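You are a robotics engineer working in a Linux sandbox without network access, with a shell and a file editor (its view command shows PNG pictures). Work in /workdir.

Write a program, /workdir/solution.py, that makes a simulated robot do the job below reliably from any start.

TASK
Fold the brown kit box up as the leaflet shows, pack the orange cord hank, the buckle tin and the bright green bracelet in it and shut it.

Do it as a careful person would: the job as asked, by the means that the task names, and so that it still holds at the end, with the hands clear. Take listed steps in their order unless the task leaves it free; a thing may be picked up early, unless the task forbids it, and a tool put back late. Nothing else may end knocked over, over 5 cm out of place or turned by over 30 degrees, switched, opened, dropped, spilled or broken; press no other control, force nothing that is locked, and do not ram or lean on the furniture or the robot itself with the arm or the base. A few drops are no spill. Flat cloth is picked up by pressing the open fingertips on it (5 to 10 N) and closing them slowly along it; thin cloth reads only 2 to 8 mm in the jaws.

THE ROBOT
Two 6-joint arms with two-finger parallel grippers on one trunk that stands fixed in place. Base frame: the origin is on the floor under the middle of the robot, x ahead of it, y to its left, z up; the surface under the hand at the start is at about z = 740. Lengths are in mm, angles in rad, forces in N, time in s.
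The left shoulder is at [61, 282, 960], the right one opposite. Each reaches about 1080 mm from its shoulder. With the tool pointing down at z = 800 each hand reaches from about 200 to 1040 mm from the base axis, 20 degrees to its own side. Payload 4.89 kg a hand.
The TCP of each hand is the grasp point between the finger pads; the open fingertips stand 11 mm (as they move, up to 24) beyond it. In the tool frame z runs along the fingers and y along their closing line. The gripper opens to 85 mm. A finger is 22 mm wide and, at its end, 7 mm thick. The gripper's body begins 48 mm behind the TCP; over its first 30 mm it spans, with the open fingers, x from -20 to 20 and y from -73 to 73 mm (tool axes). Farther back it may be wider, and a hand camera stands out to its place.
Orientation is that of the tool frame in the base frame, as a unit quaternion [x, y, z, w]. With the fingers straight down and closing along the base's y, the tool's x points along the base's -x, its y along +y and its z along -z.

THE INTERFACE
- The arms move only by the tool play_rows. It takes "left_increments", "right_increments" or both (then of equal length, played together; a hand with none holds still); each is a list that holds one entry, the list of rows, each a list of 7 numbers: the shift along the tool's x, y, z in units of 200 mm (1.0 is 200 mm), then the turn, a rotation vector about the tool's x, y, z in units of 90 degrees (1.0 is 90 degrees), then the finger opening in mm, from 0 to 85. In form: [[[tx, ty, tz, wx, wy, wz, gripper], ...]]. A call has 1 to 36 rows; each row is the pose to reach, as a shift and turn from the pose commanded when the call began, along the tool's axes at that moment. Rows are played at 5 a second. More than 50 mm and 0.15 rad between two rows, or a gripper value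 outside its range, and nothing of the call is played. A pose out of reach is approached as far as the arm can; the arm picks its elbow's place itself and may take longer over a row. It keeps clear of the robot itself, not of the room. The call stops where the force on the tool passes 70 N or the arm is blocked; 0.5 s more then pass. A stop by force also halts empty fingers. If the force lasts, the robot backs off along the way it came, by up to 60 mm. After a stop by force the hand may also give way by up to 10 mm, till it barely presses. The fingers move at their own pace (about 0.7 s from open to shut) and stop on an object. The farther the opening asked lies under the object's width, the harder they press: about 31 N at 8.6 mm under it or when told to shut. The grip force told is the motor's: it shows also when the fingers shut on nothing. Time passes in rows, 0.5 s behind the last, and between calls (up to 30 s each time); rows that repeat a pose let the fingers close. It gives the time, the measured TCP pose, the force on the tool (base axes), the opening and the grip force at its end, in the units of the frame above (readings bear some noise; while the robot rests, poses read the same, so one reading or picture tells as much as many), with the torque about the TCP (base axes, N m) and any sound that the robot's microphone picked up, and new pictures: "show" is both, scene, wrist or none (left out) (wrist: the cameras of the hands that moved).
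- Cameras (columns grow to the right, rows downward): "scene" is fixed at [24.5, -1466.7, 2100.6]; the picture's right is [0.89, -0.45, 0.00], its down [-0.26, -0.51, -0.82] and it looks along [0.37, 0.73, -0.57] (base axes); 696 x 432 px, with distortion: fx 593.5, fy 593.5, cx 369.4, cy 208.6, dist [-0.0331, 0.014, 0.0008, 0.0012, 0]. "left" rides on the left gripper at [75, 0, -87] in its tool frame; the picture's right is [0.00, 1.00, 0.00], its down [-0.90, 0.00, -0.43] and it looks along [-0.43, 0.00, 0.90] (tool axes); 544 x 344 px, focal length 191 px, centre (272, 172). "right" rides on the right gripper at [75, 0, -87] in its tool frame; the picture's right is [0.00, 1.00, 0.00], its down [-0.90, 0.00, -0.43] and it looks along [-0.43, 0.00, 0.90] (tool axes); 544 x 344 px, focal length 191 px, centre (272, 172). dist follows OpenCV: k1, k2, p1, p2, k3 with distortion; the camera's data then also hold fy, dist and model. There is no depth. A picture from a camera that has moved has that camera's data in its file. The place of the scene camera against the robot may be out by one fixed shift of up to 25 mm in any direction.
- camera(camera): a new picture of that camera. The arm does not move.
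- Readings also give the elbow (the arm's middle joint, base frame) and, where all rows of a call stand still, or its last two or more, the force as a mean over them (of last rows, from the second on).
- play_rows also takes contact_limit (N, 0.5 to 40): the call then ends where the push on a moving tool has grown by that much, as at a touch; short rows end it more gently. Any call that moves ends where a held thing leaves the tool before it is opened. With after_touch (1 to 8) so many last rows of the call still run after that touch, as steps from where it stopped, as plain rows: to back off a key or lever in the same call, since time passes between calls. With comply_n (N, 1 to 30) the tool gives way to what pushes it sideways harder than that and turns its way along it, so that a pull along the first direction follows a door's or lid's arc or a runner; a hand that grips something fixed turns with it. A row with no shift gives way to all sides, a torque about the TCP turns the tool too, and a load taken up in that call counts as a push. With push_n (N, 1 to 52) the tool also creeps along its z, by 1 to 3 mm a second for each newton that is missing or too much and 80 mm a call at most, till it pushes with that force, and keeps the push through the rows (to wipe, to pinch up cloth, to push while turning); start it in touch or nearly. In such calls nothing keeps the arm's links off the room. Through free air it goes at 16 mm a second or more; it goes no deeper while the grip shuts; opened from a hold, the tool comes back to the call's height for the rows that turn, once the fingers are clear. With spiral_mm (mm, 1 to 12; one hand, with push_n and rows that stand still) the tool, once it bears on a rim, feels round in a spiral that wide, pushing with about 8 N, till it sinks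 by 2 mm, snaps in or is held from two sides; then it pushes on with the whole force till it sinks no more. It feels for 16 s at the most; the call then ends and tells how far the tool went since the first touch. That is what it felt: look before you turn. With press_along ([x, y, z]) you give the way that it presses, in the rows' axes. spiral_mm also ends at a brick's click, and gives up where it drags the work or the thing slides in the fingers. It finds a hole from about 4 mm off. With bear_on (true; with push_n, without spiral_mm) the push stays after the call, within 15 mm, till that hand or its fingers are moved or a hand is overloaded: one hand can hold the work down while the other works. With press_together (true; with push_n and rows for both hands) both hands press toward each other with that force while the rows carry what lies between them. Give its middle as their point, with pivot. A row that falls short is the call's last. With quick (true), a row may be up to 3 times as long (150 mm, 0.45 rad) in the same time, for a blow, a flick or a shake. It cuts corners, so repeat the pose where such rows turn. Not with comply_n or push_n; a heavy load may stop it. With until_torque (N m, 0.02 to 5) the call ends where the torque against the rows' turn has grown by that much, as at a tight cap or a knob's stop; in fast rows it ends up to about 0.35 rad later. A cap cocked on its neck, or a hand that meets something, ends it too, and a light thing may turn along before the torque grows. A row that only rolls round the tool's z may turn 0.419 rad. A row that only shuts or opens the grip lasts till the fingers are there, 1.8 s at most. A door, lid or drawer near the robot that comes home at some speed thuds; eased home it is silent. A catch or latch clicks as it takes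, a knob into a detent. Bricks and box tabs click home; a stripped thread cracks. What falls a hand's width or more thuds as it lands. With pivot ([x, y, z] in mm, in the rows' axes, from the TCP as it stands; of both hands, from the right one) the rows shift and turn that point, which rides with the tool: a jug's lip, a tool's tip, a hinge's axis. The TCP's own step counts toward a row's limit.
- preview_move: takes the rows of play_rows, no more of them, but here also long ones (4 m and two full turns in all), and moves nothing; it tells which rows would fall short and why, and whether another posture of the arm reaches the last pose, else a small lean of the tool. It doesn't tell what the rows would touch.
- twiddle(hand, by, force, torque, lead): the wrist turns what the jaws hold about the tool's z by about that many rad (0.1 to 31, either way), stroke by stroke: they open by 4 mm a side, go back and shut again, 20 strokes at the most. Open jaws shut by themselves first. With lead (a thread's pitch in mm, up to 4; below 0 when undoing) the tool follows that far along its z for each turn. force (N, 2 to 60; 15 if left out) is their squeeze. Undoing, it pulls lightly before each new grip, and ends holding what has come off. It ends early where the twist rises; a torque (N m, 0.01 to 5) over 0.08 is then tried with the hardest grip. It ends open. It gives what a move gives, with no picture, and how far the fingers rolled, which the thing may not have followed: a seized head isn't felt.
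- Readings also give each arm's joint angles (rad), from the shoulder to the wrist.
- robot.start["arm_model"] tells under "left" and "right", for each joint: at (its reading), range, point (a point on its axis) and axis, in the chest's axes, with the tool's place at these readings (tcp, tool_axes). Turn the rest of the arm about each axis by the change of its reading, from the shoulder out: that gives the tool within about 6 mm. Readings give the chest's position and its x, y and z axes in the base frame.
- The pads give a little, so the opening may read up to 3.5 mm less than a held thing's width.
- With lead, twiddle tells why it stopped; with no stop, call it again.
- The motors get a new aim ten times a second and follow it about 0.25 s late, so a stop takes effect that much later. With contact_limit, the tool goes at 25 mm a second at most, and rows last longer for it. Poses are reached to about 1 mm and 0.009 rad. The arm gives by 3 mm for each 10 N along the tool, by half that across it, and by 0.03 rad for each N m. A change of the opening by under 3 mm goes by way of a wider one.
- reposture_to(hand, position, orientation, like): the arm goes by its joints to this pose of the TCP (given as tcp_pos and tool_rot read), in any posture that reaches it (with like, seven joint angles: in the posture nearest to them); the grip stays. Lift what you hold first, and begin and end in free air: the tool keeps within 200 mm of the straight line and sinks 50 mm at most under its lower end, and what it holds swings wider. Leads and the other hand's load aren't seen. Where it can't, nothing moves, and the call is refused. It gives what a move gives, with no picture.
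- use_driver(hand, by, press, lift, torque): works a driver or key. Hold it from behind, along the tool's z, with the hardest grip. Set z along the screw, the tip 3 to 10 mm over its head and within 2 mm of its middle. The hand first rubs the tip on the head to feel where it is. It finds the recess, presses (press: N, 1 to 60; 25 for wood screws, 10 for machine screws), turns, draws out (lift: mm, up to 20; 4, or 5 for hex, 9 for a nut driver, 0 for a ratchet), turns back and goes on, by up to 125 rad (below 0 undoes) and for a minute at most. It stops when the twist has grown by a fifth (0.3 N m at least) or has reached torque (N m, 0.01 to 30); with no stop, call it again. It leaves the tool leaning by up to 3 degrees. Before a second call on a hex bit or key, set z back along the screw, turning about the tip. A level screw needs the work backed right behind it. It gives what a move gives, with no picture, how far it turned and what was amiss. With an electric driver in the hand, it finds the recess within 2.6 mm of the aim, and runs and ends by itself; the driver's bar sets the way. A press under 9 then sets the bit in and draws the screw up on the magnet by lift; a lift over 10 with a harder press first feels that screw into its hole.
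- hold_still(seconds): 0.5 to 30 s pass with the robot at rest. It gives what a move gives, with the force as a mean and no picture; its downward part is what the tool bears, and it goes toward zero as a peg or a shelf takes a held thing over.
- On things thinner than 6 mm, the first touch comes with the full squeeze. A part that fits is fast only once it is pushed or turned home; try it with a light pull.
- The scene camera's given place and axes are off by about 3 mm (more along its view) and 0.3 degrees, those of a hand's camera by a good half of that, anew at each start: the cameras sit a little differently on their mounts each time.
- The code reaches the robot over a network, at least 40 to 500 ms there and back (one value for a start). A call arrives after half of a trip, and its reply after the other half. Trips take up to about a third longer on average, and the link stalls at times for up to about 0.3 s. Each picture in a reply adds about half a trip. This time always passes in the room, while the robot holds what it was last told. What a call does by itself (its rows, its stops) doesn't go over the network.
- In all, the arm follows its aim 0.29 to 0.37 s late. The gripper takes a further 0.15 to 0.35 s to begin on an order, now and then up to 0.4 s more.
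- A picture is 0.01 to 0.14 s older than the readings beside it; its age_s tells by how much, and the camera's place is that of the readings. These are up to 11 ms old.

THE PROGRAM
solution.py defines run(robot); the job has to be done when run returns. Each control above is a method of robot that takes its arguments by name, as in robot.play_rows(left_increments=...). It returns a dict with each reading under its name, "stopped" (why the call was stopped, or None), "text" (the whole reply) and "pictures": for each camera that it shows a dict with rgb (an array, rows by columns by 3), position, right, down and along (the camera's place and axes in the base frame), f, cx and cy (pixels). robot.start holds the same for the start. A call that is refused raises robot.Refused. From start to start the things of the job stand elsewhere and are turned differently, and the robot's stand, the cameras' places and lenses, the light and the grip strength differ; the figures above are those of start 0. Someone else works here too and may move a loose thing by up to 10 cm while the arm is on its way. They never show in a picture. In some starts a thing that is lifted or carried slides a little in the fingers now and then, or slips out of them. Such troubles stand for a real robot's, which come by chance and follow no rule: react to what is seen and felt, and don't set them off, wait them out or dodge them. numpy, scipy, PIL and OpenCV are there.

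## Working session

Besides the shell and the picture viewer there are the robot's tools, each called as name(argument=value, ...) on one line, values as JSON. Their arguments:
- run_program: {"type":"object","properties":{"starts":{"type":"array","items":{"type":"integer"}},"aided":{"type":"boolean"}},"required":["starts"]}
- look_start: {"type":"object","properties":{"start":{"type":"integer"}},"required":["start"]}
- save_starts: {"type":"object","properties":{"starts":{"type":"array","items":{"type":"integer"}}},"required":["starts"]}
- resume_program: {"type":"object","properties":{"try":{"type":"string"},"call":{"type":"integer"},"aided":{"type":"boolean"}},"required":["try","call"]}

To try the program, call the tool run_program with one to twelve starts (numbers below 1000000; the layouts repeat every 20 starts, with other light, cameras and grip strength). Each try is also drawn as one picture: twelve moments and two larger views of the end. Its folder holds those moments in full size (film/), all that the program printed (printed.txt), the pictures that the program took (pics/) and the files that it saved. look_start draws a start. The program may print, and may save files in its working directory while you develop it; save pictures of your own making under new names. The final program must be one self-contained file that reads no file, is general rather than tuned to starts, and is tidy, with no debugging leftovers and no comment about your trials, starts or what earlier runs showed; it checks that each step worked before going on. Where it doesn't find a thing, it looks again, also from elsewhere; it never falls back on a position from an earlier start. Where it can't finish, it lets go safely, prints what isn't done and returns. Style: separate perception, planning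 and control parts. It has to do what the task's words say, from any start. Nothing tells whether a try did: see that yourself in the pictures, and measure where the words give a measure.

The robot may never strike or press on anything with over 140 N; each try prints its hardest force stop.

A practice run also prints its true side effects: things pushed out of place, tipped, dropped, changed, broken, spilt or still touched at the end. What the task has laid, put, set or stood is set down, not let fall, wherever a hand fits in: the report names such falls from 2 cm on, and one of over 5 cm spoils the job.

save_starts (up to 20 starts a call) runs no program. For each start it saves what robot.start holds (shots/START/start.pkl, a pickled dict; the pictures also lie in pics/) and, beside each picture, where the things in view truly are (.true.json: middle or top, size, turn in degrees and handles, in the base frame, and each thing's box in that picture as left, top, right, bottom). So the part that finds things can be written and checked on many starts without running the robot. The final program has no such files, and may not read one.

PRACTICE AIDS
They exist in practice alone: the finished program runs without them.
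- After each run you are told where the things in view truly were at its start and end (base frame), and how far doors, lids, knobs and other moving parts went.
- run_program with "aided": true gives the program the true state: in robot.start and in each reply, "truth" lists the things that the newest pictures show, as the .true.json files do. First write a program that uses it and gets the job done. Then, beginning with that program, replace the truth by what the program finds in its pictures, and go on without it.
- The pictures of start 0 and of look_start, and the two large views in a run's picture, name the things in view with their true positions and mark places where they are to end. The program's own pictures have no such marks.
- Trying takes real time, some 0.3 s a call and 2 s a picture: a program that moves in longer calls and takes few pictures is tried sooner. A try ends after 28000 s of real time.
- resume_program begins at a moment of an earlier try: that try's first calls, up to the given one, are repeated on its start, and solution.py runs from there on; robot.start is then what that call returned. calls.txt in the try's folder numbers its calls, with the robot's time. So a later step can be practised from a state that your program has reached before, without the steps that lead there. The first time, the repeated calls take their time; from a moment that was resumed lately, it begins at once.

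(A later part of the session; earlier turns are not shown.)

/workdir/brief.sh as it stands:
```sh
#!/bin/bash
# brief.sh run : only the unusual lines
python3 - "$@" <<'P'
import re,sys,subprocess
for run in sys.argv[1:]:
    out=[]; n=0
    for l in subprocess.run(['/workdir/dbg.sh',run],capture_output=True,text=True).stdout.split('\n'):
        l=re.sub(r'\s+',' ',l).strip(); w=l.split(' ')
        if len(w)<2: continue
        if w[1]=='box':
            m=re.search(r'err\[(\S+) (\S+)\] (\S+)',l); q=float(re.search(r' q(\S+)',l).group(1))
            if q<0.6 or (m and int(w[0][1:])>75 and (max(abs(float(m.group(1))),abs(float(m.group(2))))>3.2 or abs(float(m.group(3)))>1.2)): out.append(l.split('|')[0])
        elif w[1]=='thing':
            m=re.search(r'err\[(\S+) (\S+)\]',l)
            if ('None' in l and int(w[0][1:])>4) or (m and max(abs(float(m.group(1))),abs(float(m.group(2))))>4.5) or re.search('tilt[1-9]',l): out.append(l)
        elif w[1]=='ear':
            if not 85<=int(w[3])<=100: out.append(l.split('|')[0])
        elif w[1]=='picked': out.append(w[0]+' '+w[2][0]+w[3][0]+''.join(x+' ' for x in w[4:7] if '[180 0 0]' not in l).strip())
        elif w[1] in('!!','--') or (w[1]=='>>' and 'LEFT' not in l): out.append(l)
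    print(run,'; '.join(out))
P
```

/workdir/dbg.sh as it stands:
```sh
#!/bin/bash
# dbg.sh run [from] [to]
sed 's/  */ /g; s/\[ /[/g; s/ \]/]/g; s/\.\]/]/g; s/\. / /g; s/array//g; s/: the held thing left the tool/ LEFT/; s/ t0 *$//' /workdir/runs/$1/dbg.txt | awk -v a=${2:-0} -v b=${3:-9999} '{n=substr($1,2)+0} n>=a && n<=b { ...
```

run_program(starts=[103,104,105,106,107,108,109,110,111,112], aided=false)

```text
start 103: the program ran to its end; ended at 1087 s after 452 calls; force stops 1, the hardest at 77 N; side effects: none; picture: runs/061_start103/film.png
truly, at the start (base frame, mm): brown kit box middle [774.0, 43.0, 741.0], turned 159.0 degrees; orange cord hank middle [866.0, 345.0, 750.0], turned -116.0 degrees; brown kit box inside top [774.0, 41.0, 743.0], turned 159.0 degrees; buckle tin middle [709.0, -350.0, 749.0], turned 14.0 degrees; bright green bracelet middle [967.0, -113.0, 749.0], turned -45.0 degrees; brown kit box lid flap middle [670.0, -223.0, 741.0], turned to 0.0 degrees (shut 90.0, open 0.0); brown kit box right front ear middle [709.0, 178.0, 741.0], turned to -0.0 degrees (shut 90.0, open 0.0); brown kit box lid middle [703.0, -139.0, 741.0], turned to -0.0 degrees (shut 90.0, open 0.0); brown kit box right lid wing middle [609.0, -105.0, 741.0], turned to 0.0 degrees (shut 90.0, open 0.0); brown kit box right side middle [672.0, 83.0, 741.0], turned to -0.0 degrees (shut 90.0, open 0.0); brown kit box left lid wing middle [795.0, -178.0, 741.0], turned to 0.0 degrees (shut 90.0, open 0.0); brown kit box right back ear middle [636.0, -10.0, 741.0], turned to 0.0 degrees (shut 90.0, open 0.0); brown kit box back wall middle [738.0, -51.0, 741.0], turned to -0.0 degrees (shut 90.0, open 0.0); brown kit box front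 wall middle [811.0, 136.0, 741.0], turned to -0.0 degrees (shut 90.0, open 0.0); brown kit box wall top middle [821.0, 161.0, 741.0], turned to -0.0 degrees (shut 90.0, open 0.0); brown kit box inner wall middle [830.0, 186.0, 741.0], turned to 0.0 degrees (shut 90.0, open 0.0)
truly, at the end (base frame, mm): brown kit box inside top [746.0, 14.0, 743.0], turned -177.0 degrees
truly, parts that move: brown kit box lid flap turns from 90 (shut) to 0 (open) degrees: 0 at the start, 0 to 114.4 on the way, 85.5 at the end; brown kit box right front ear turns from 90 (shut) to 0 (open) degrees: -0 at the start, -13.7 to 162.3 on the way, 89.6 at the end; brown kit box lid turns from 90 (shut) to 0 (open) degrees: -0 at the start, -0.2 to 94.1 on the way, 94.1 at the end; brown kit box right lid wing turns from 90 (shut) to 0 (open) degrees: 0 at the start, -2.4 to 158.1 on the way, 93.3 at the end; brown kit box right side turns from 90 (shut) to 0 (open) degrees: -0 at the start, -2.4 to 141 on the way, 89.8 at the end; brown kit box left lid wing turns from 90 (shut) to 0 (open) degrees: 0 at the start, 0 to 160.4 on the way, 94.4 at the end; brown kit box right back ear turns from 90 (shut) to 0 (open) degrees: 0 at the start, -13.6 to 165 on the way, 89.4 at the end; brown kit box back wall turns from 90 (shut) to 0 (open) degrees: -0 at the start, -0.8 to 90.7 on the way, 87.4 at the end
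The box is folded, packed and shut.

start 104: the program ran to its end; ended at 824 s after 374 calls; force stops 0; side effects: none; picture: runs/061_start104/film.png
truly, at the start (base frame, mm): brown kit box middle [810.0, -25.0, 741.0], turned 7.0 degrees; orange cord hank middle [893.0, 331.0, 750.0], turned -47.0 degrees; brown kit box inside top [809.0, -24.0, 743.0], turned 7.0 degrees; buckle tin middle [967.0, -237.0, 749.0], turned -52.0 degrees; bright green bracelet middle [784.0, -339.0, 749.0], turned -34.0 degrees; brown kit box lid flap middle [774.0, 258.0, 741.0], turned to 0.0 degrees (shut 90.0, open 0.0); brown kit box left lid wing middle [686.0, 159.0, 741.0], turned to 0.0 degrees (shut 90.0, open 0.0); brown kit box lid middle [785.0, 168.0, 741.0], turned to 0.0 degrees (shut 90.0, open 0.0); brown kit box right lid wing middle [884.0, 184.0, 741.0], turned to 0.0 degrees (shut 90.0, open 0.0); brown kit box left back ear middle [688.0, 60.0, 741.0], turned to 0.0 degrees (shut 90.0, open 0.0); brown kit box back wall middle [797.0, 74.0, 741.0], turned to -0.0 degrees (shut 90.0, open 0.0); brown kit box right back ear middle [906.0, 87.0, 741.0], turned to 0.0 degrees (shut 90.0, open 0.0); brown kit box left front ear middle [713.0, -141.0, 741.0], turned to -0.0 degrees (shut 90.0, open 0.0); brown kit box left side middle [700.0, -39.0, 741.0], turned to 0.0 degrees (shut 90.0, open 0.0); brown kit box inner wall middle [829.0, -178.0, 741.0], turned to 0.0 degrees (shut 90.0, open 0.0); brown kit box wall top middle [825.0, -152.0, 741.0], turned to -0.0 degrees (shut 90.0, open 0.0)
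truly, at the end (base frame, mm): brown kit box inside top [679.0, -6.0, 743.0], turned -1.0 degrees; brown kit box wall top middle [678.0, -81.0, 789.0], turned to 89.3 degrees (shut 90.0, open 0.0)
truly, parts that move: brown kit box lid flap turns from 90 (shut) to 0 (open) degrees: 0 at the start, 0 to 105.4 on the way, 85.6 at the end; brown kit box left lid wing turns from 90 (shut) to 0 (open) degrees: 0 at the start, 0 to 161 on the way, 94.6 at the end; brown kit box lid turns from 90 (shut) to 0 (open) degrees: 0 at the start, -0.3 to 94 on the way, 94 at the end; brown kit box right lid wing turns from 90 (shut) to 0 (open) degrees: 0 at the start, 0 to 163 on the way, 92.7 at the end; brown kit box left back ear turns from 90 (shut) to 0 (open) degrees: 0 at the start, -60.7 to 166.3 on the way, 89.5 at the end; brown kit box back wall turns from 90 (shut) to 0 (open) degrees: -0 at the start, -0.9 to 90.7 on the way, 87.4 at the end; brown kit box right back ear turns from 90 (shut) to 0 (open) degrees: 0 at the start, -70.9 to 164.7 on the way, 89.4 at the end; brown kit box left front ear turns from 90 (shut) to 0 (open) degrees: -0 at the start, -60.7 to 162.9 on the way, 89.6 at the end
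The box is folded, packed and shut.

start 105: the program ran to its end; ended at 775 s after 340 calls; force stops 0; side effects: none; picture: runs/061_start105/film.png
truly, at the start (base frame, mm): brown kit box middle [752.0, 67.0, 741.0], turned 27.0 degrees; orange cord hank middle [834.0, 496.0, 750.0], turned 164.0 degrees; brown kit box inside top [751.0, 69.0, 743.0], turned 27.0 degrees; buckle tin middle [779.0, -208.0, 749.0], turned 117.0 degrees; bright green bracelet middle [878.0, -168.0, 749.0], turned -62.0 degrees; brown kit box lid flap middle [624.0, 323.0, 741.0], turned to 0.0 degrees (shut 90.0, open 0.0); brown kit box lid middle [665.0, 242.0, 741.0], turned to -0.0 degrees (shut 90.0, open 0.0); brown kit box left lid wing middle [574.0, 200.0, 741.0], turned to 0.0 degrees (shut 90.0, open 0.0); brown kit box right lid wing middle [753.0, 289.0, 741.0], turned to 0.0 degrees (shut 90.0, open 0.0); brown kit box back wall middle [707.0, 157.0, 741.0], turned to -0.0 degrees (shut 90.0, open 0.0); brown kit box left back ear middle [609.0, 107.0, 741.0], turned to 0.0 degrees (shut 90.0, open 0.0); brown kit box right back ear middle [806.0, 205.0, 741.0], turned to 0.0 degrees (shut 90.0, open 0.0); brown kit box left front ear middle [699.0, -74.0, 741.0], turned to -0.0 degrees (shut 90.0, open 0.0); brown kit box left side middle [653.0, 18.0, 741.0], turned to 0.0 degrees (shut 90.0, open 0.0); brown kit box right side middle [851.0, 116.0, 741.0], turned to 0.0 degrees (shut 90.0, open 0.0); brown kit box wall top middle [809.0, -47.0, 741.0], turned to -0.0 degrees (shut 90.0, open 0.0)
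truly, at the end (base frame, mm): brown kit box inside top [677.0, -5.0, 743.0], turned 1.0 degrees; brown kit box wall top middle [679.0, -80.0, 789.0], turned to 89.9 degrees (shut 90.0, open 0.0)
truly, parts that move: brown kit box lid flap turns from 90 (shut) to 0 (open) degrees: 0 at the start, 0 to 109.5 on the way, 85.6 at the end; brown kit box lid turns from 90 (shut) to 0 (open) degrees: -0 at the start, -0.2 to 94.1 on the way, 94.1 at the end; brown kit box left lid wing turns from 90 (shut) to 0 (open) degrees: 0 at the start, -0.9 to 159.5 on the way, 93.8 at the end; brown kit box right lid wing turns from 90 (shut) to 0 (open) degrees: 0 at the start, 0 to 162.1 on the way, 93.6 at the end; brown kit box back wall turns from 90 (shut) to 0 (open) degrees: -0 at the start, -0.7 to 90.7 on the way, 87.4 at the end; brown kit box left back ear turns from 90 (shut) to 0 (open) degrees: 0 at the start, -59.1 to 164.8 on the way, 89.5 at the end; brown kit box right back ear turns from 90 (shut) to 0 (open) degrees: 0 at the start, -70.2 to 163.2 on the way, 89.4 at the end; brown kit box left front ear turns from 90 (shut) to 0 (open) degrees: -0 at the start, -59.1 to 161.7 on the way, 89.6 at the end
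The box is folded, packed and shut.

start 106: the program ran to its end; ended at 896 s after 365 calls; force stops 0; side effects: none; picture: runs/061_start106/film.png
truly, at the start (base frame, mm): brown kit box middle [831.0, 86.0, 741.0], turned 176.0 degrees; orange cord hank middle [970.0, 308.0, 750.0], turned -16.0 degrees; brown kit box inside top [831.0, 84.0, 743.0], turned 176.0 degrees; buckle tin middle [751.0, -286.0, 749.0], turned -148.0 degrees; bright green bracelet middle [924.0, -295.0, 749.0], turned 74.0 degrees; brown kit box right front ear middle [729.0, 196.0, 741.0], turned to -0.0 degrees (shut 90.0, open 0.0); brown kit box right lid wing middle [716.0, -104.0, 741.0], turned to 0.0 degrees (shut 90.0, open 0.0); brown kit box lid flap middle [809.0, -199.0, 741.0], turned to 0.0 degrees (shut 90.0, open 0.0); brown kit box inner wall middle [843.0, 239.0, 741.0], turned to 0.0 degrees (shut 90.0, open 0.0); brown kit box wall top middle [841.0, 212.0, 741.0], turned to -0.0 degrees (shut 90.0, open 0.0); brown kit box right side middle [721.0, 94.0, 741.0], turned to 0.0 degrees (shut 90.0, open 0.0); brown kit box front wall middle [839.0, 186.0, 741.0], turned to -0.0 degrees (shut 90.0, open 0.0); brown kit box lid middle [816.0, -109.0, 741.0], turned to 0.0 degrees (shut 90.0, open 0.0); brown kit box right back ear middle [714.0, -5.0, 741.0], turned to 0.0 degrees (shut 90.0, open 0.0); brown kit box back wall middle [824.0, -14.0, 741.0], turned to -0.0 degrees (shut 90.0, open 0.0)
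truly, at the end (base frame, mm): brown kit box inside top [677.0, 0.0, 743.0], turned -180.0 degrees; brown kit box wall top middle [677.0, 75.0, 788.0], turned to 94.8 degrees (shut 90.0, open 0.0)
truly, parts that move: brown kit box right front ear turns from 90 (shut) to 0 (open) degrees: -0 at the start, -59.3 to 163.4 on the way, 89.6 at the end; brown kit box right lid wing turns from 90 (shut) to 0 (open) degrees: 0 at the start, -0.2 to 160.3 on the way, 94.2 at the end; brown kit box lid flap turns from 90 (shut) to 0 (open) degrees: 0 at the start, 0 to 111.4 on the way, 85 at the end; brown kit box inner wall turns from 90 (shut) to 0 (open) degrees: 0 at the start, 0 to 108.5 on the way, 84.3 at the end; brown kit box wall top turns from 90 (shut) to 0 (open) degrees: -0 at the start, -0 to 98 on the way, 94.8 at the end; brown kit box right side turns from 90 (shut) to 0 (open) degrees: 0 at the start, -0.3 to 155.3 on the way, 90.6 at the end; brown kit box front wall turns from 90 (shut) to 0 (open) degrees: -0 at the start, -0 to 90.5 on the way, 89.4 at the end; brown kit box lid turns from 90 (shut) to 0 (open) degrees: 0 at the start, -0.2 to 94.7 on the way, 94.7 at the end
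The box is folded, packed and shut.

start 107: the program ran to its end; ended at 860 s after 363 calls; force stops 0; side effects: none; picture: runs/061_start107/film.png
truly, at the start (base frame, mm): brown kit box middle [776.0, 257.0, 741.0], turned 165.0 degrees; orange cord hank middle [945.0, 510.0, 750.0], turned 93.0 degrees; brown kit box inside top [776.0, 255.0, 743.0], turned 165.0 degrees; buckle tin middle [746.0, -177.0, 749.0], turned 81.0 degrees; bright green bracelet middle [996.0, -236.0, 749.0], turned 101.0 degrees; brown kit box lid flap middle [700.0, -19.0, 741.0], turned to 0.0 degrees (shut 90.0, open 0.0); brown kit box right side middle [670.0, 286.0, 741.0], turned to -0.0 degrees (shut 90.0, open 0.0); brown kit box right front ear middle [698.0, 385.0, 741.0], turned to -0.0 degrees (shut 90.0, open 0.0); brown kit box right back ear middle [644.0, 190.0, 741.0], turned to 0.0 degrees (shut 90.0, open 0.0); brown kit box right lid wing middle [627.0, 92.0, 741.0], turned to 0.0 degrees (shut 90.0, open 0.0); brown kit box lid middle [724.0, 68.0, 741.0], turned to 0.0 degrees (shut 90.0, open 0.0); brown kit box front wall middle [803.0, 353.0, 741.0], turned to -0.0 degrees (shut 90.0, open 0.0); brown kit box wall top middle [810.0, 379.0, 741.0], turned to -0.0 degrees (shut 90.0, open 0.0); brown kit box left lid wing middle [820.0, 39.0, 741.0], turned to 0.0 degrees (shut 90.0, open 0.0); brown kit box inner wall middle [817.0, 405.0, 741.0], turned to 0.0 degrees (shut 90.0, open 0.0); brown kit box back wall middle [750.0, 160.0, 741.0], turned to -0.0 degrees (shut 90.0, open 0.0)
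truly, at the end (base frame, mm): brown kit box inside top [741.0, 10.0, 743.0], turned -178.0 degrees
truly, parts that move: brown kit box lid flap turns from 90 (shut) to 0 (open) degrees: 0 at the start, 0 to 108.5 on the way, 85.7 at the end; brown kit box right side turns from 90 (shut) to 0 (open) degrees: -0 at the start, -3.2 to 153.2 on the way, 90.1 at the end; brown kit box right front ear turns from 90 (shut) to 0 (open) degrees: -0 at the start, -54.5 to 163 on the way, 89.6 at the end; brown kit box right back ear turns from 90 (shut) to 0 (open) degrees: 0 at the start, -54.5 to 165.1 on the way, 89.4 at the end; brown kit box right lid wing turns from 90 (shut) to 0 (open) degrees: 0 at the start, -3.5 to 160 on the way, 93.8 at the end; brown kit box lid turns from 90 (shut) to 0 (open) degrees: 0 at the start, -0.2 to 94 on the way, 94 at the end; brown kit box front wall turns from 90 (shut) to 0 (open) degrees: -0 at the start, -0.1 to 90.5 on the way, 89.4 at the end; brown kit box wall top turns from 90 (shut) to 0 (open) degrees: -0 at the start, -0 to 97.7 on the way, 91 at the end
The box is folded, packed and shut.

start 108: the program ran to its end; ended at 929 s after 375 calls; force stops 0; side effects: none; picture: runs/061_start108/film.png
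truly, at the start (base frame, mm): brown kit box middle [780.0, 58.0, 741.0], turned 11.0 degrees; orange cord hank middle [885.0, 441.0, 750.0], turned 74.0 degrees; brown kit box inside top [779.0, 59.0, 743.0], turned 11.0 degrees; buckle tin middle [790.0, -182.0, 749.0], turned -62.0 degrees; bright green bracelet middle [781.0, -310.0, 749.0], turned -130.0 degrees; brown kit box left lid wing middle [645.0, 234.0, 741.0], turned to 0.0 degrees (shut 90.0, open 0.0); brown kit box left back ear middle [653.0, 135.0, 741.0], turned to 0.0 degrees (shut 90.0, open 0.0); brown kit box left front ear middle [691.0, -63.0, 741.0], turned to -0.0 degrees (shut 90.0, open 0.0); brown kit box lid middle [743.0, 250.0, 741.0], turned to 0.0 degrees (shut 90.0, open 0.0); brown kit box lid flap middle [726.0, 338.0, 741.0], turned to 0.0 degrees (shut 90.0, open 0.0); brown kit box left side middle [672.0, 37.0, 741.0], turned to 0.0 degrees (shut 90.0, open 0.0); brown kit box back wall middle [761.0, 156.0, 741.0], turned to -0.0 degrees (shut 90.0, open 0.0); brown kit box inner wall middle [809.0, -93.0, 741.0], turned to 0.0 degrees (shut 90.0, open 0.0); brown kit box wall top middle [804.0, -67.0, 741.0], turned to -0.0 degrees (shut 90.0, open 0.0)
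truly, at the end (base frame, mm): brown kit box inside top [679.0, -4.0, 743.0], turned 0.0 degrees; brown kit box wall top middle [680.0, -79.0, 789.0], turned to 90.4 degrees (shut 90.0, open 0.0)
truly, parts that move: brown kit box left lid wing turns from 90 (shut) to 0 (open) degrees: 0 at the start, -0.2 to 159.6 on the way, 93.6 at the end; brown kit box left back ear turns from 90 (shut) to 0 (open) degrees: 0 at the start, -54.3 to 163.8 on the way, 89.4 at the end; brown kit box left front ear turns from 90 (shut) to 0 (open) degrees: -0 at the start, -54.4 to 163.6 on the way, 89.6 at the end; brown kit box lid turns from 90 (shut) to 0 (open) degrees: 0 at the start, -0.4 to 94 on the way, 94 at the end; brown kit box lid flap turns from 90 (shut) to 0 (open) degrees: 0 at the start, 0 to 108.4 on the way, 85.7 at the end; brown kit box left side turns from 90 (shut) to 0 (open) degrees: 0 at the start, -0.4 to 153.7 on the way, 89.5 at the end; brown kit box back wall turns from 90 (shut) to 0 (open) degrees: -0 at the start, -1 to 90.6 on the way, 87.4 at the end; brown kit box inner wall turns from 90 (shut) to 0 (open) degrees: 0 at the start, 0 to 109.5 on the way, 88.7 at the end
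The box is folded, packed and shut.

start 109: the program ran to its end; ended at 821 s after 318 calls; force stops 0; side effects: bright green bracelet was let fall 3 cm into its place; picture: runs/061_start109/film.png
truly, at the start (base frame, mm): brown kit box middle [739.0, 11.0, 741.0], turned -2.0 degrees; orange cord hank middle [923.0, 377.0, 750.0], turned -96.0 degrees; brown kit box inside top [739.0, 13.0, 743.0], turned -2.0 degrees; buckle tin middle [711.0, -232.0, 749.0], turned 122.0 degrees; bright green bracelet middle [937.0, -300.0, 749.0], turned 91.0 degrees; brown kit box left lid wing middle [647.0, 213.0, 741.0], turned to 0.0 degrees (shut 90.0, open 0.0); brown kit box left back ear middle [633.0, 115.0, 741.0], turned to 0.0 degrees (shut 90.0, open 0.0); brown kit box left side middle [629.0, 15.0, 741.0], turned to 0.0 degrees (shut 90.0, open 0.0); brown kit box lid middle [746.0, 206.0, 741.0], turned to 0.0 degrees (shut 90.0, open 0.0); brown kit box back wall middle [743.0, 111.0, 741.0], turned to -0.0 degrees (shut 90.0, open 0.0); brown kit box left front ear middle [625.0, -87.0, 741.0], turned to -0.0 degrees (shut 90.0, open 0.0); brown kit box lid flap middle [750.0, 297.0, 741.0], turned to 0.0 degrees (shut 90.0, open 0.0); brown kit box inner wall middle [734.0, -142.0, 741.0], turned to 0.0 degrees (shut 90.0, open 0.0); brown kit box wall top middle [734.0, -116.0, 741.0], turned to -0.0 degrees (shut 90.0, open 0.0); brown kit box front wall middle [735.0, -89.0, 741.0], turned to -0.0 degrees (shut 90.0, open 0.0); brown kit box right lid wing middle [846.0, 206.0, 741.0], turned to 0.0 degrees (shut 90.0, open 0.0)
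truly, at the end (base frame, mm): brown kit box inside top [695.0, 0.0, 743.0], turned -1.0 degrees; brown kit box wall top middle [693.0, -75.0, 789.0], turned to 90.3 degrees (shut 90.0, open 0.0)
truly, parts that move: brown kit box left lid wing turns from 90 (shut) to 0 (open) degrees: 0 at the start, -0.1 to 157.5 on the way, 92.5 at the end; brown kit box left back ear turns from 90 (shut) to 0 (open) degrees: 0 at the start, -48.1 to 163.6 on the way, 89.4 at the end; brown kit box left side turns from 90 (shut) to 0 (open) degrees: 0 at the start, -0.3 to 151.6 on the way, 89.4 at the end; brown kit box lid turns from 90 (shut) to 0 (open) degrees: 0 at the start, -0.2 to 93.6 on the way, 93.6 at the end; brown kit box back wall turns from 90 (shut) to 0 (open) degrees: -0 at the start, -0.8 to 90.6 on the way, 87.4 at the end; brown kit box left front ear turns from 90 (shut) to 0 (open) degrees: -0 at the start, -48.1 to 162.5 on the way, 89.6 at the end; brown kit box lid flap turns from 90 (shut) to 0 (open) degrees: 0 at the start, 0 to 110 on the way, 86.1 at the end; brown kit box inner wall turns from 90 (shut) to 0 (open) degrees: 0 at the start, 0 to 109.4 on the way, 88.8 at the end
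The box is folded, packed and shut.

start 110: the program ran to its end; ended at 845 s after 372 calls; force stops 0; side effects: none; picture: runs/061_start110/film.png
truly, at the start (base frame, mm): brown kit box middle [734.0, 59.0, 741.0], turned -26.0 degrees; orange cord hank middle [787.0, 487.0, 750.0], turned 44.0 degrees; brown kit box inside top [734.0, 61.0, 743.0], turned -26.0 degrees; buckle tin middle [848.0, -209.0, 749.0], turned -76.0 degrees; bright green bracelet middle [834.0, -330.0, 749.0], turned 27.0 degrees; brown kit box left back ear middle [678.0, 197.0, 741.0], turned to 0.0 degrees (shut 90.0, open 0.0); brown kit box left side middle [634.0, 107.0, 741.0], turned to 0.0 degrees (shut 90.0, open 0.0); brown kit box inner wall middle [666.0, -79.0, 741.0], turned to 0.0 degrees (shut 90.0, open 0.0); brown kit box left lid wing middle [730.0, 281.0, 741.0], turned to 0.0 degrees (shut 90.0, open 0.0); brown kit box wall top middle [678.0, -55.0, 741.0], turned to -0.0 degrees (shut 90.0, open 0.0); brown kit box right front ear middle [788.0, -81.0, 741.0], turned to -0.0 degrees (shut 90.0, open 0.0); brown kit box left front ear middle [590.0, 15.0, 741.0], turned to -0.0 degrees (shut 90.0, open 0.0); brown kit box front wall middle [690.0, -31.0, 741.0], turned to -0.0 degrees (shut 90.0, open 0.0); brown kit box back wall middle [777.0, 149.0, 741.0], turned to -0.0 degrees (shut 90.0, open 0.0); brown kit box lid middle [819.0, 235.0, 741.0], turned to 0.0 degrees (shut 90.0, open 0.0)
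truly, at the end (base frame, mm): brown kit box inside top [699.0, -7.0, 743.0], turned 0.0 degrees; brown kit box wall top middle [699.0, -82.0, 788.0], turned to 92.6 degrees (shut 90.0, open 0.0)
truly, parts that move: brown kit box left back ear turns from 90 (shut) to 0 (open) degrees: 0 at the start, -63 to 165 on the way, 89.6 at the end; brown kit box left side turns from 90 (shut) to 0 (open) degrees: 0 at the start, -2.3 to 155.9 on the way, 91.4 at the end; brown kit box inner wall turns from 90 (shut) to 0 (open) degrees: 0 at the start, 0 to 108.5 on the way, 86.5 at the end; brown kit box left lid wing turns from 90 (shut) to 0 (open) degrees: 0 at the start, -0.4 to 159.3 on the way, 94 at the end; brown kit box wall top turns from 90 (shut) to 0 (open) degrees: -0 at the start, -0 to 98 on the way, 92.6 at the end; brown kit box right front ear turns from 90 (shut) to 0 (open) degrees: -0 at the start, -54.8 to 163.2 on the way, 89.6 at the end; brown kit box left front ear turns from 90 (shut) to 0 (open) degrees: -0 at the start, -63 to 172 on the way, 89.6 at the end; brown kit box front wall turns from 90 (shut) to 0 (open) degrees: -0 at the start, -0.1 to 90.5 on the way, 89.4 at the end
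The box is folded, packed and shut.

start 111: the program ran to its end; ended at 791 s after 344 calls; force stops 0; side effects: none; picture: runs/061_start111/film.png
truly, at the start (base frame, mm): brown kit box middle [818.0, 98.0, 741.0], turned 149.0 degrees; orange cord hank middle [887.0, 475.0, 750.0], turned 85.0 degrees; brown kit box inside top [817.0, 96.0, 743.0], turned 149.0 degrees; buckle tin middle [782.0, -246.0, 749.0], turned -146.0 degrees; bright green bracelet middle [913.0, -189.0, 749.0], turned -162.0 degrees; brown kit box lid flap middle [671.0, -148.0, 741.0], turned to 0.0 degrees (shut 90.0, open 0.0); brown kit box right lid wing middle [630.0, -21.0, 741.0], turned to 0.0 degrees (shut 90.0, open 0.0); brown kit box lid middle [718.0, -70.0, 741.0], turned to 0.0 degrees (shut 90.0, open 0.0); brown kit box right front ear middle [776.0, 242.0, 741.0], turned to -0.0 degrees (shut 90.0, open 0.0); brown kit box right side middle [723.0, 154.0, 741.0], turned to 0.0 degrees (shut 90.0, open 0.0); brown kit box left lid wing middle [802.0, -124.0, 741.0], turned to 0.0 degrees (shut 90.0, open 0.0); brown kit box right back ear middle [672.0, 68.0, 741.0], turned to 0.0 degrees (shut 90.0, open 0.0); brown kit box back wall middle [766.0, 12.0, 741.0], turned to -0.0 degrees (shut 90.0, open 0.0)
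truly, at the end (base frame, mm): brown kit box inside top [741.0, 9.0, 743.0], turned -179.0 degrees
truly, parts that move: brown kit box lid flap turns from 90 (shut) to 0 (open) degrees: 0 at the start, 0 to 108.5 on the way, 85.8 at the end; brown kit box right lid wing turns from 90 (shut) to 0 (open) degrees: 0 at the start, -1.5 to 160.9 on the way, 93.8 at the end; brown kit box lid turns from 90 (shut) to 0 (open) degrees: 0 at the start, -0.4 to 93.8 on the way, 93.8 at the end; brown kit box right front ear turns from 90 (shut) to 0 (open) degrees: -0 at the start, -53.8 to 163.6 on the way, 89.6 at the end; brown kit box right side turns from 90 (shut) to 0 (open) degrees: 0 at the start, -3.6 to 153 on the way, 90.2 at the end; brown kit box left lid wing turns from 90 (shut) to 0 (open) degrees: 0 at the start, 0 to 157.7 on the way, 92.4 at the end; brown kit box right back ear turns from 90 (shut) to 0 (open) degrees: 0 at the start, -53.8 to 165.8 on the way, 89.4 at the end; brown kit box back wall turns from 90 (shut) to 0 (open) degrees: -0 at the start, -0.5 to 90.7 on the way, 87.4 at the end
The box is folded, packed and shut.

start 112: the program ran to its end; ended at 839 s after 335 calls; force stops 0; side effects: none; picture: runs/061_start112/film.png
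truly, at the start (base frame, mm): brown kit box middle [739.0, -50.0, 741.0], turned -30.0 degrees; orange cord hank middle [772.0, 295.0, 750.0], turned -112.0 degrees; brown kit box inside top [740.0, -49.0, 743.0], turned -30.0 degrees; buckle tin middle [755.0, -311.0, 749.0], turned 6.0 degrees; bright green bracelet middle [909.0, -359.0, 749.0], turned 0.0 degrees; brown kit box left lid wing middle [751.0, 171.0, 741.0], turned to 0.0 degrees (shut 90.0, open 0.0); brown kit box left back ear middle [693.0, 91.0, 741.0], turned to 0.0 degrees (shut 90.0, open 0.0); brown kit box inner wall middle [662.0, -183.0, 741.0], turned to 0.0 degrees (shut 90.0, open 0.0); brown kit box wall top middle [676.0, -161.0, 741.0], turned to -0.0 degrees (shut 90.0, open 0.0); brown kit box front wall middle [689.0, -137.0, 741.0], turned to -0.0 degrees (shut 90.0, open 0.0); brown kit box right front ear middle [783.0, -194.0, 741.0], turned to -0.0 degrees (shut 90.0, open 0.0); brown kit box left side middle [643.0, 5.0, 741.0], turned to 0.0 degrees (shut 90.0, open 0.0); brown kit box left front ear middle [592.0, -84.0, 741.0], turned to -0.0 degrees (shut 90.0, open 0.0); brown kit box lid middle [836.0, 119.0, 741.0], turned to 0.0 degrees (shut 90.0, open 0.0); brown kit box back wall middle [789.0, 37.0, 741.0], turned to -0.0 degrees (shut 90.0, open 0.0); brown kit box lid flap middle [881.0, 198.0, 741.0], turned to 0.0 degrees (shut 90.0, open 0.0)
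truly, at the end (base frame, mm): brown kit box inside top [699.0, -7.0, 743.0], turned 0.0 degrees; brown kit box wall top middle [698.0, -82.0, 789.0], turned to 89.6 degrees (shut 90.0, open 0.0)
truly, parts that move: brown kit box left lid wing turns from 90 (shut) to 0 (open) degrees: 0 at the start, -0.2 to 159.8 on the way, 94 at the end; brown kit box left back ear turns from 90 (shut) to 0 (open) degrees: 0 at the start, -59.9 to 164.3 on the way, 89.4 at the end; brown kit box inner wall turns from 90 (shut) to 0 (open) degrees: 0 at the start, 0 to 107.3 on the way, 89.5 at the end; brown kit box wall top turns from 90 (shut) to 0 (open) degrees: -0 at the start, -0 to 97.9 on the way, 89.6 at the end; brown kit box front wall turns from 90 (shut) to 0 (open) degrees: -0 at the start, -0 to 90.5 on the way, 89.4 at the end; brown kit box right front ear turns from 90 (shut) to 0 (open) degrees: -0 at the start, -61.9 to 162.8 on the way, 89.6 at the end; brown kit box left side turns from 90 (shut) to 0 (open) degrees: 0 at the start, -0.4 to 155 on the way, 90.2 at the end; brown kit box left front ear turns from 90 (shut) to 0 (open) degrees: -0 at the start, -60 to 163.5 on the way, 89.6 at the end
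The box is folded, packed and shut.
```

```bash
cd /workdir && ./brief.sh 061_start1{03,04,05,06,07,08,09,10,11,12}; ./dbg.sh 061_start103 60 330 | cut -c1-150 | head -70; echo; ./dbg.sh 061_start109 205 290 | cut -c1-150
```

```text
061_start103 #5 thing hank l None; #5 thing hank r None; #7 thing hank l None; #17 tr[180 0 0; #133 box lr [689.7 0] -90.5 q0.55; #133 box lr [689.8 0] -90.5 q0.55; #176 >> heard: click, click; #264 hl[244 0 0; #283 tr[180 0 0; #303 br[180 10 0; #321 thing bracelet r None; #331 br[315 0 0; #346 br[180 0 0; #390 >> row 17 (left hand): the force on the tool passed its limit at 77 N (the readings are from after the stop); #392 !! press_lid stopped in row 17 (left hand): the force on the tool passed its limit at 77 N (the readings are from after the stop); the commanded pose is now the measured one
061_start104 #5 thing tin r None; #5 thing hank l None; #5 thing hank r None; #7 thing hank l None; #18 hl[133 0 0; #34 box r [809.9 -24.1] 97.0 q0.55; #169 >> heard: click, click; #263 hl[133 0 0; #283 tr[75 -10 0; #298 tr[180 0 0; #318 br[180 0 0
061_start105 #10 br[180 0 0; #24 tr[180 0 0; #164 >> heard: click, click; #250 hl[164 0 0; #270 tr[180 0 0; #288 br[180 0 0
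061_start106 #6 thing hank l None; #14 tr[180 0 0; #38 hl[164 20 0; #168 >> heard: click, click; #252 hl[164 0 0; #271 tr[180 0 0; #291 br[180 0 0; #295 !! carry stopped in row 15 (right hand) LEFT; the commanded pose is now the measured one; #307 br[180 0 0
061_start107 #6 thing hank l None; #14 tr[180 0 0; #153 >> heard: click, click; #237 hl[93 0 0; #256 tr[180 0 0; #276 br[45 -10 0; #290 br[180 0 0
061_start108 #5 thing hank l None; #5 thing hank r None; #7 thing hank l None; #28 tr[180 0 0; #71 box lrlrlr [682.4 -0.5] 90.2 q0.56; #177 >> heard: click, click; #264 hl[254 0 0; #268 !! carry stopped in row 27 (left hand) LEFT; the commanded pose is now the measured one; #282 hl[-178 0 0; #302 tr[180 0 0; #320 br[180 0 0
061_start109 #6 thing hank l None; #14 tr[180 0 0; #138 >> heard: click, click; #218 hl[263 0 0; #238 tr[180 0 0; #258 br[180 0 0; #263 !! set_down stopped in row 8 (right hand) LEFT; the commanded pose is now the measured one
061_start110 #5 thing hank l None; #22 tr[180 0 0; #176 >> heard: click, click; #265 hl[224 0 0; #285 tr[180 0 0; #304 br[180 0 0
061_start111 #6 thing hank l None; #14 tr[180 0 0; #140 >> heard: click, click; #227 hl[265 0 0; #245 tr[180 0 0; #249 !! carry stopped in row 19 (right hand) LEFT; the commanded pose is now the measured one; #261 tr[180 0 0; #281 br[180 0 0
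061_start112 #11 hl[247 0 0; #35 box r [700.2 -6.8] 78.0 q0.57; #150 >> heard: click, click; #237 hl[246 0 0; #257 tr[180 0 0; #276 br[180 0 0
#62  box lr [693.6 1.4] -89.9 q0.97
#73  box lrlrlr [693.2 -1] -89.9 q0.79
#73  calib [692.6 -0.9 739.6] -89.90 [-0.2 -0.6 -1.1 -0.4 -1.3 -0.6] [1.8 -1.8 2.7 -0.1 -1.7 -0.9]
#77  box lr [692.6 -1.1] -89.9 q0.97
#82  box r [692.7 -1.5] -90.0 q0.98
#97  box r [695.7 -0.6] -88.8 q0.78 ns:84 |
#115  box r [692.1 -0.5] -89.8 q0.93 fs:92 |
#121  ear fbe 95 |
#125  >> row 10 (right hand) LEFT
#129  ear nbe 95 |
#133  box lr [689.7 0] -90.5 q0.55
#133  box lr [689.8 0] -90.5 q0.55
#137  box l [693.1 -0] -89.8 q0.93
#142  box l [693.3 0] -89.8 q0.90
#146  >> row 3 (left hand) LEFT
#149  ear ffe 95 |
#154  >> row 3 (left hand) LEFT
#157  ear nfe 95 |
#159  box l [693.3 -1.1] -89.6 q0.80
#167  >> row 19 (left hand) LEFT
#176  >> heard: click, click
#185  box l [694.3 -1.5] -89.8 q0.96
#189  box lr [690.2 -1.4] -89.7 q0.97
#194  box r [690 -1.1] -89.7 q0.81
#206  box r [689.9 -0.9] -89.2 q0.90 nw:95 |
#219  box r [688.5 -0.9] -89.5 q0.97 fw:93 |
#230  box r [689.8 1.8] -89.7 q0.84 flap:57 |
#235  box lr [687.8 0.3] -89.7 q0.91
#239  box r [688.1 0.5] -89.7 q0.96
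#256  box lr [688.5 -1.1] -89.3 q0.95 bw:48 lid:22 |
#261  thing hank l [865.6 344]
#264  picked hank left [244 0 0 0] w 28.8
#265  box r [689.2 0.1] -89.5 q0.99
#274  thing hank l [679.2 -46]
#278  box lr [689.2 -0.7] -89.5 q0.99
#280  thing tin r [717.2 -400.7]
#283  picked tin right [180 0 0 0] w 49.4
#284  box l [689.2 -2] -89.3 q0.97
#294  thing tin r [647.8 9]
#297  box lr [689.4 -0.5] -89.5 q0.98
#300  thing bracelet r [966.2 -111.8]
#303  picked bracelet right [180 10 0 0] w 61.9
#312  thing bracelet r [921.3 -200.1]
#314  thing bracelet r [921.6 -200.2]
#321  thing bracelet r None
#328  thing bracelet r [820.6 -192.8]

#211  box lr [674.2 -0.1] 89.2 q0.86 bw:47 lid:24 |
#215  thing hank l [923.3 375.6]
#218  picked hank left [263 0 0 0] w 29.2
#219  box r [674.5 3] 89.1 q0.97
#229  thing hank l [669.2 48.6]
#233  box lr [674.2 2.1] 88.9 q0.97
#235  thing tin r [762 -240]
#238  picked tin right [180 0 0 0] w 49.0
#239  box l [673.3 1.7] 88.9 q0.98
#248  thing tin r [630.9 -8.6]
#252  box lr [674.3 2.3] 88.9 q0.98
#255  thing bracelet r [936.8 -301.9]
#258  picked bracelet right [180 0 0 0] w 70.0
#259  box l [673.6 2] 89.0 q0.99
#261  >> row 8 (right hand) LEFT
#263  !! set_down stopped in row 8 (right hand) LEFT; the commanded pose is now the measured one
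#267  thing bracelet r [709 -7.7]
#270  box lr [674.2 2.3] 89.0 q0.98
#273  thing hank r [668.2 49]
#273  thing tin r [629.8 -8.8]
#273  thing bracelet r [707.7 -7.4]
#277  box lr [673.6 2.2] 88.8 q0.84
#281  box l [673.8 2] 88.9 q0.96
#290  >> row 4 (left hand) LEFT
```

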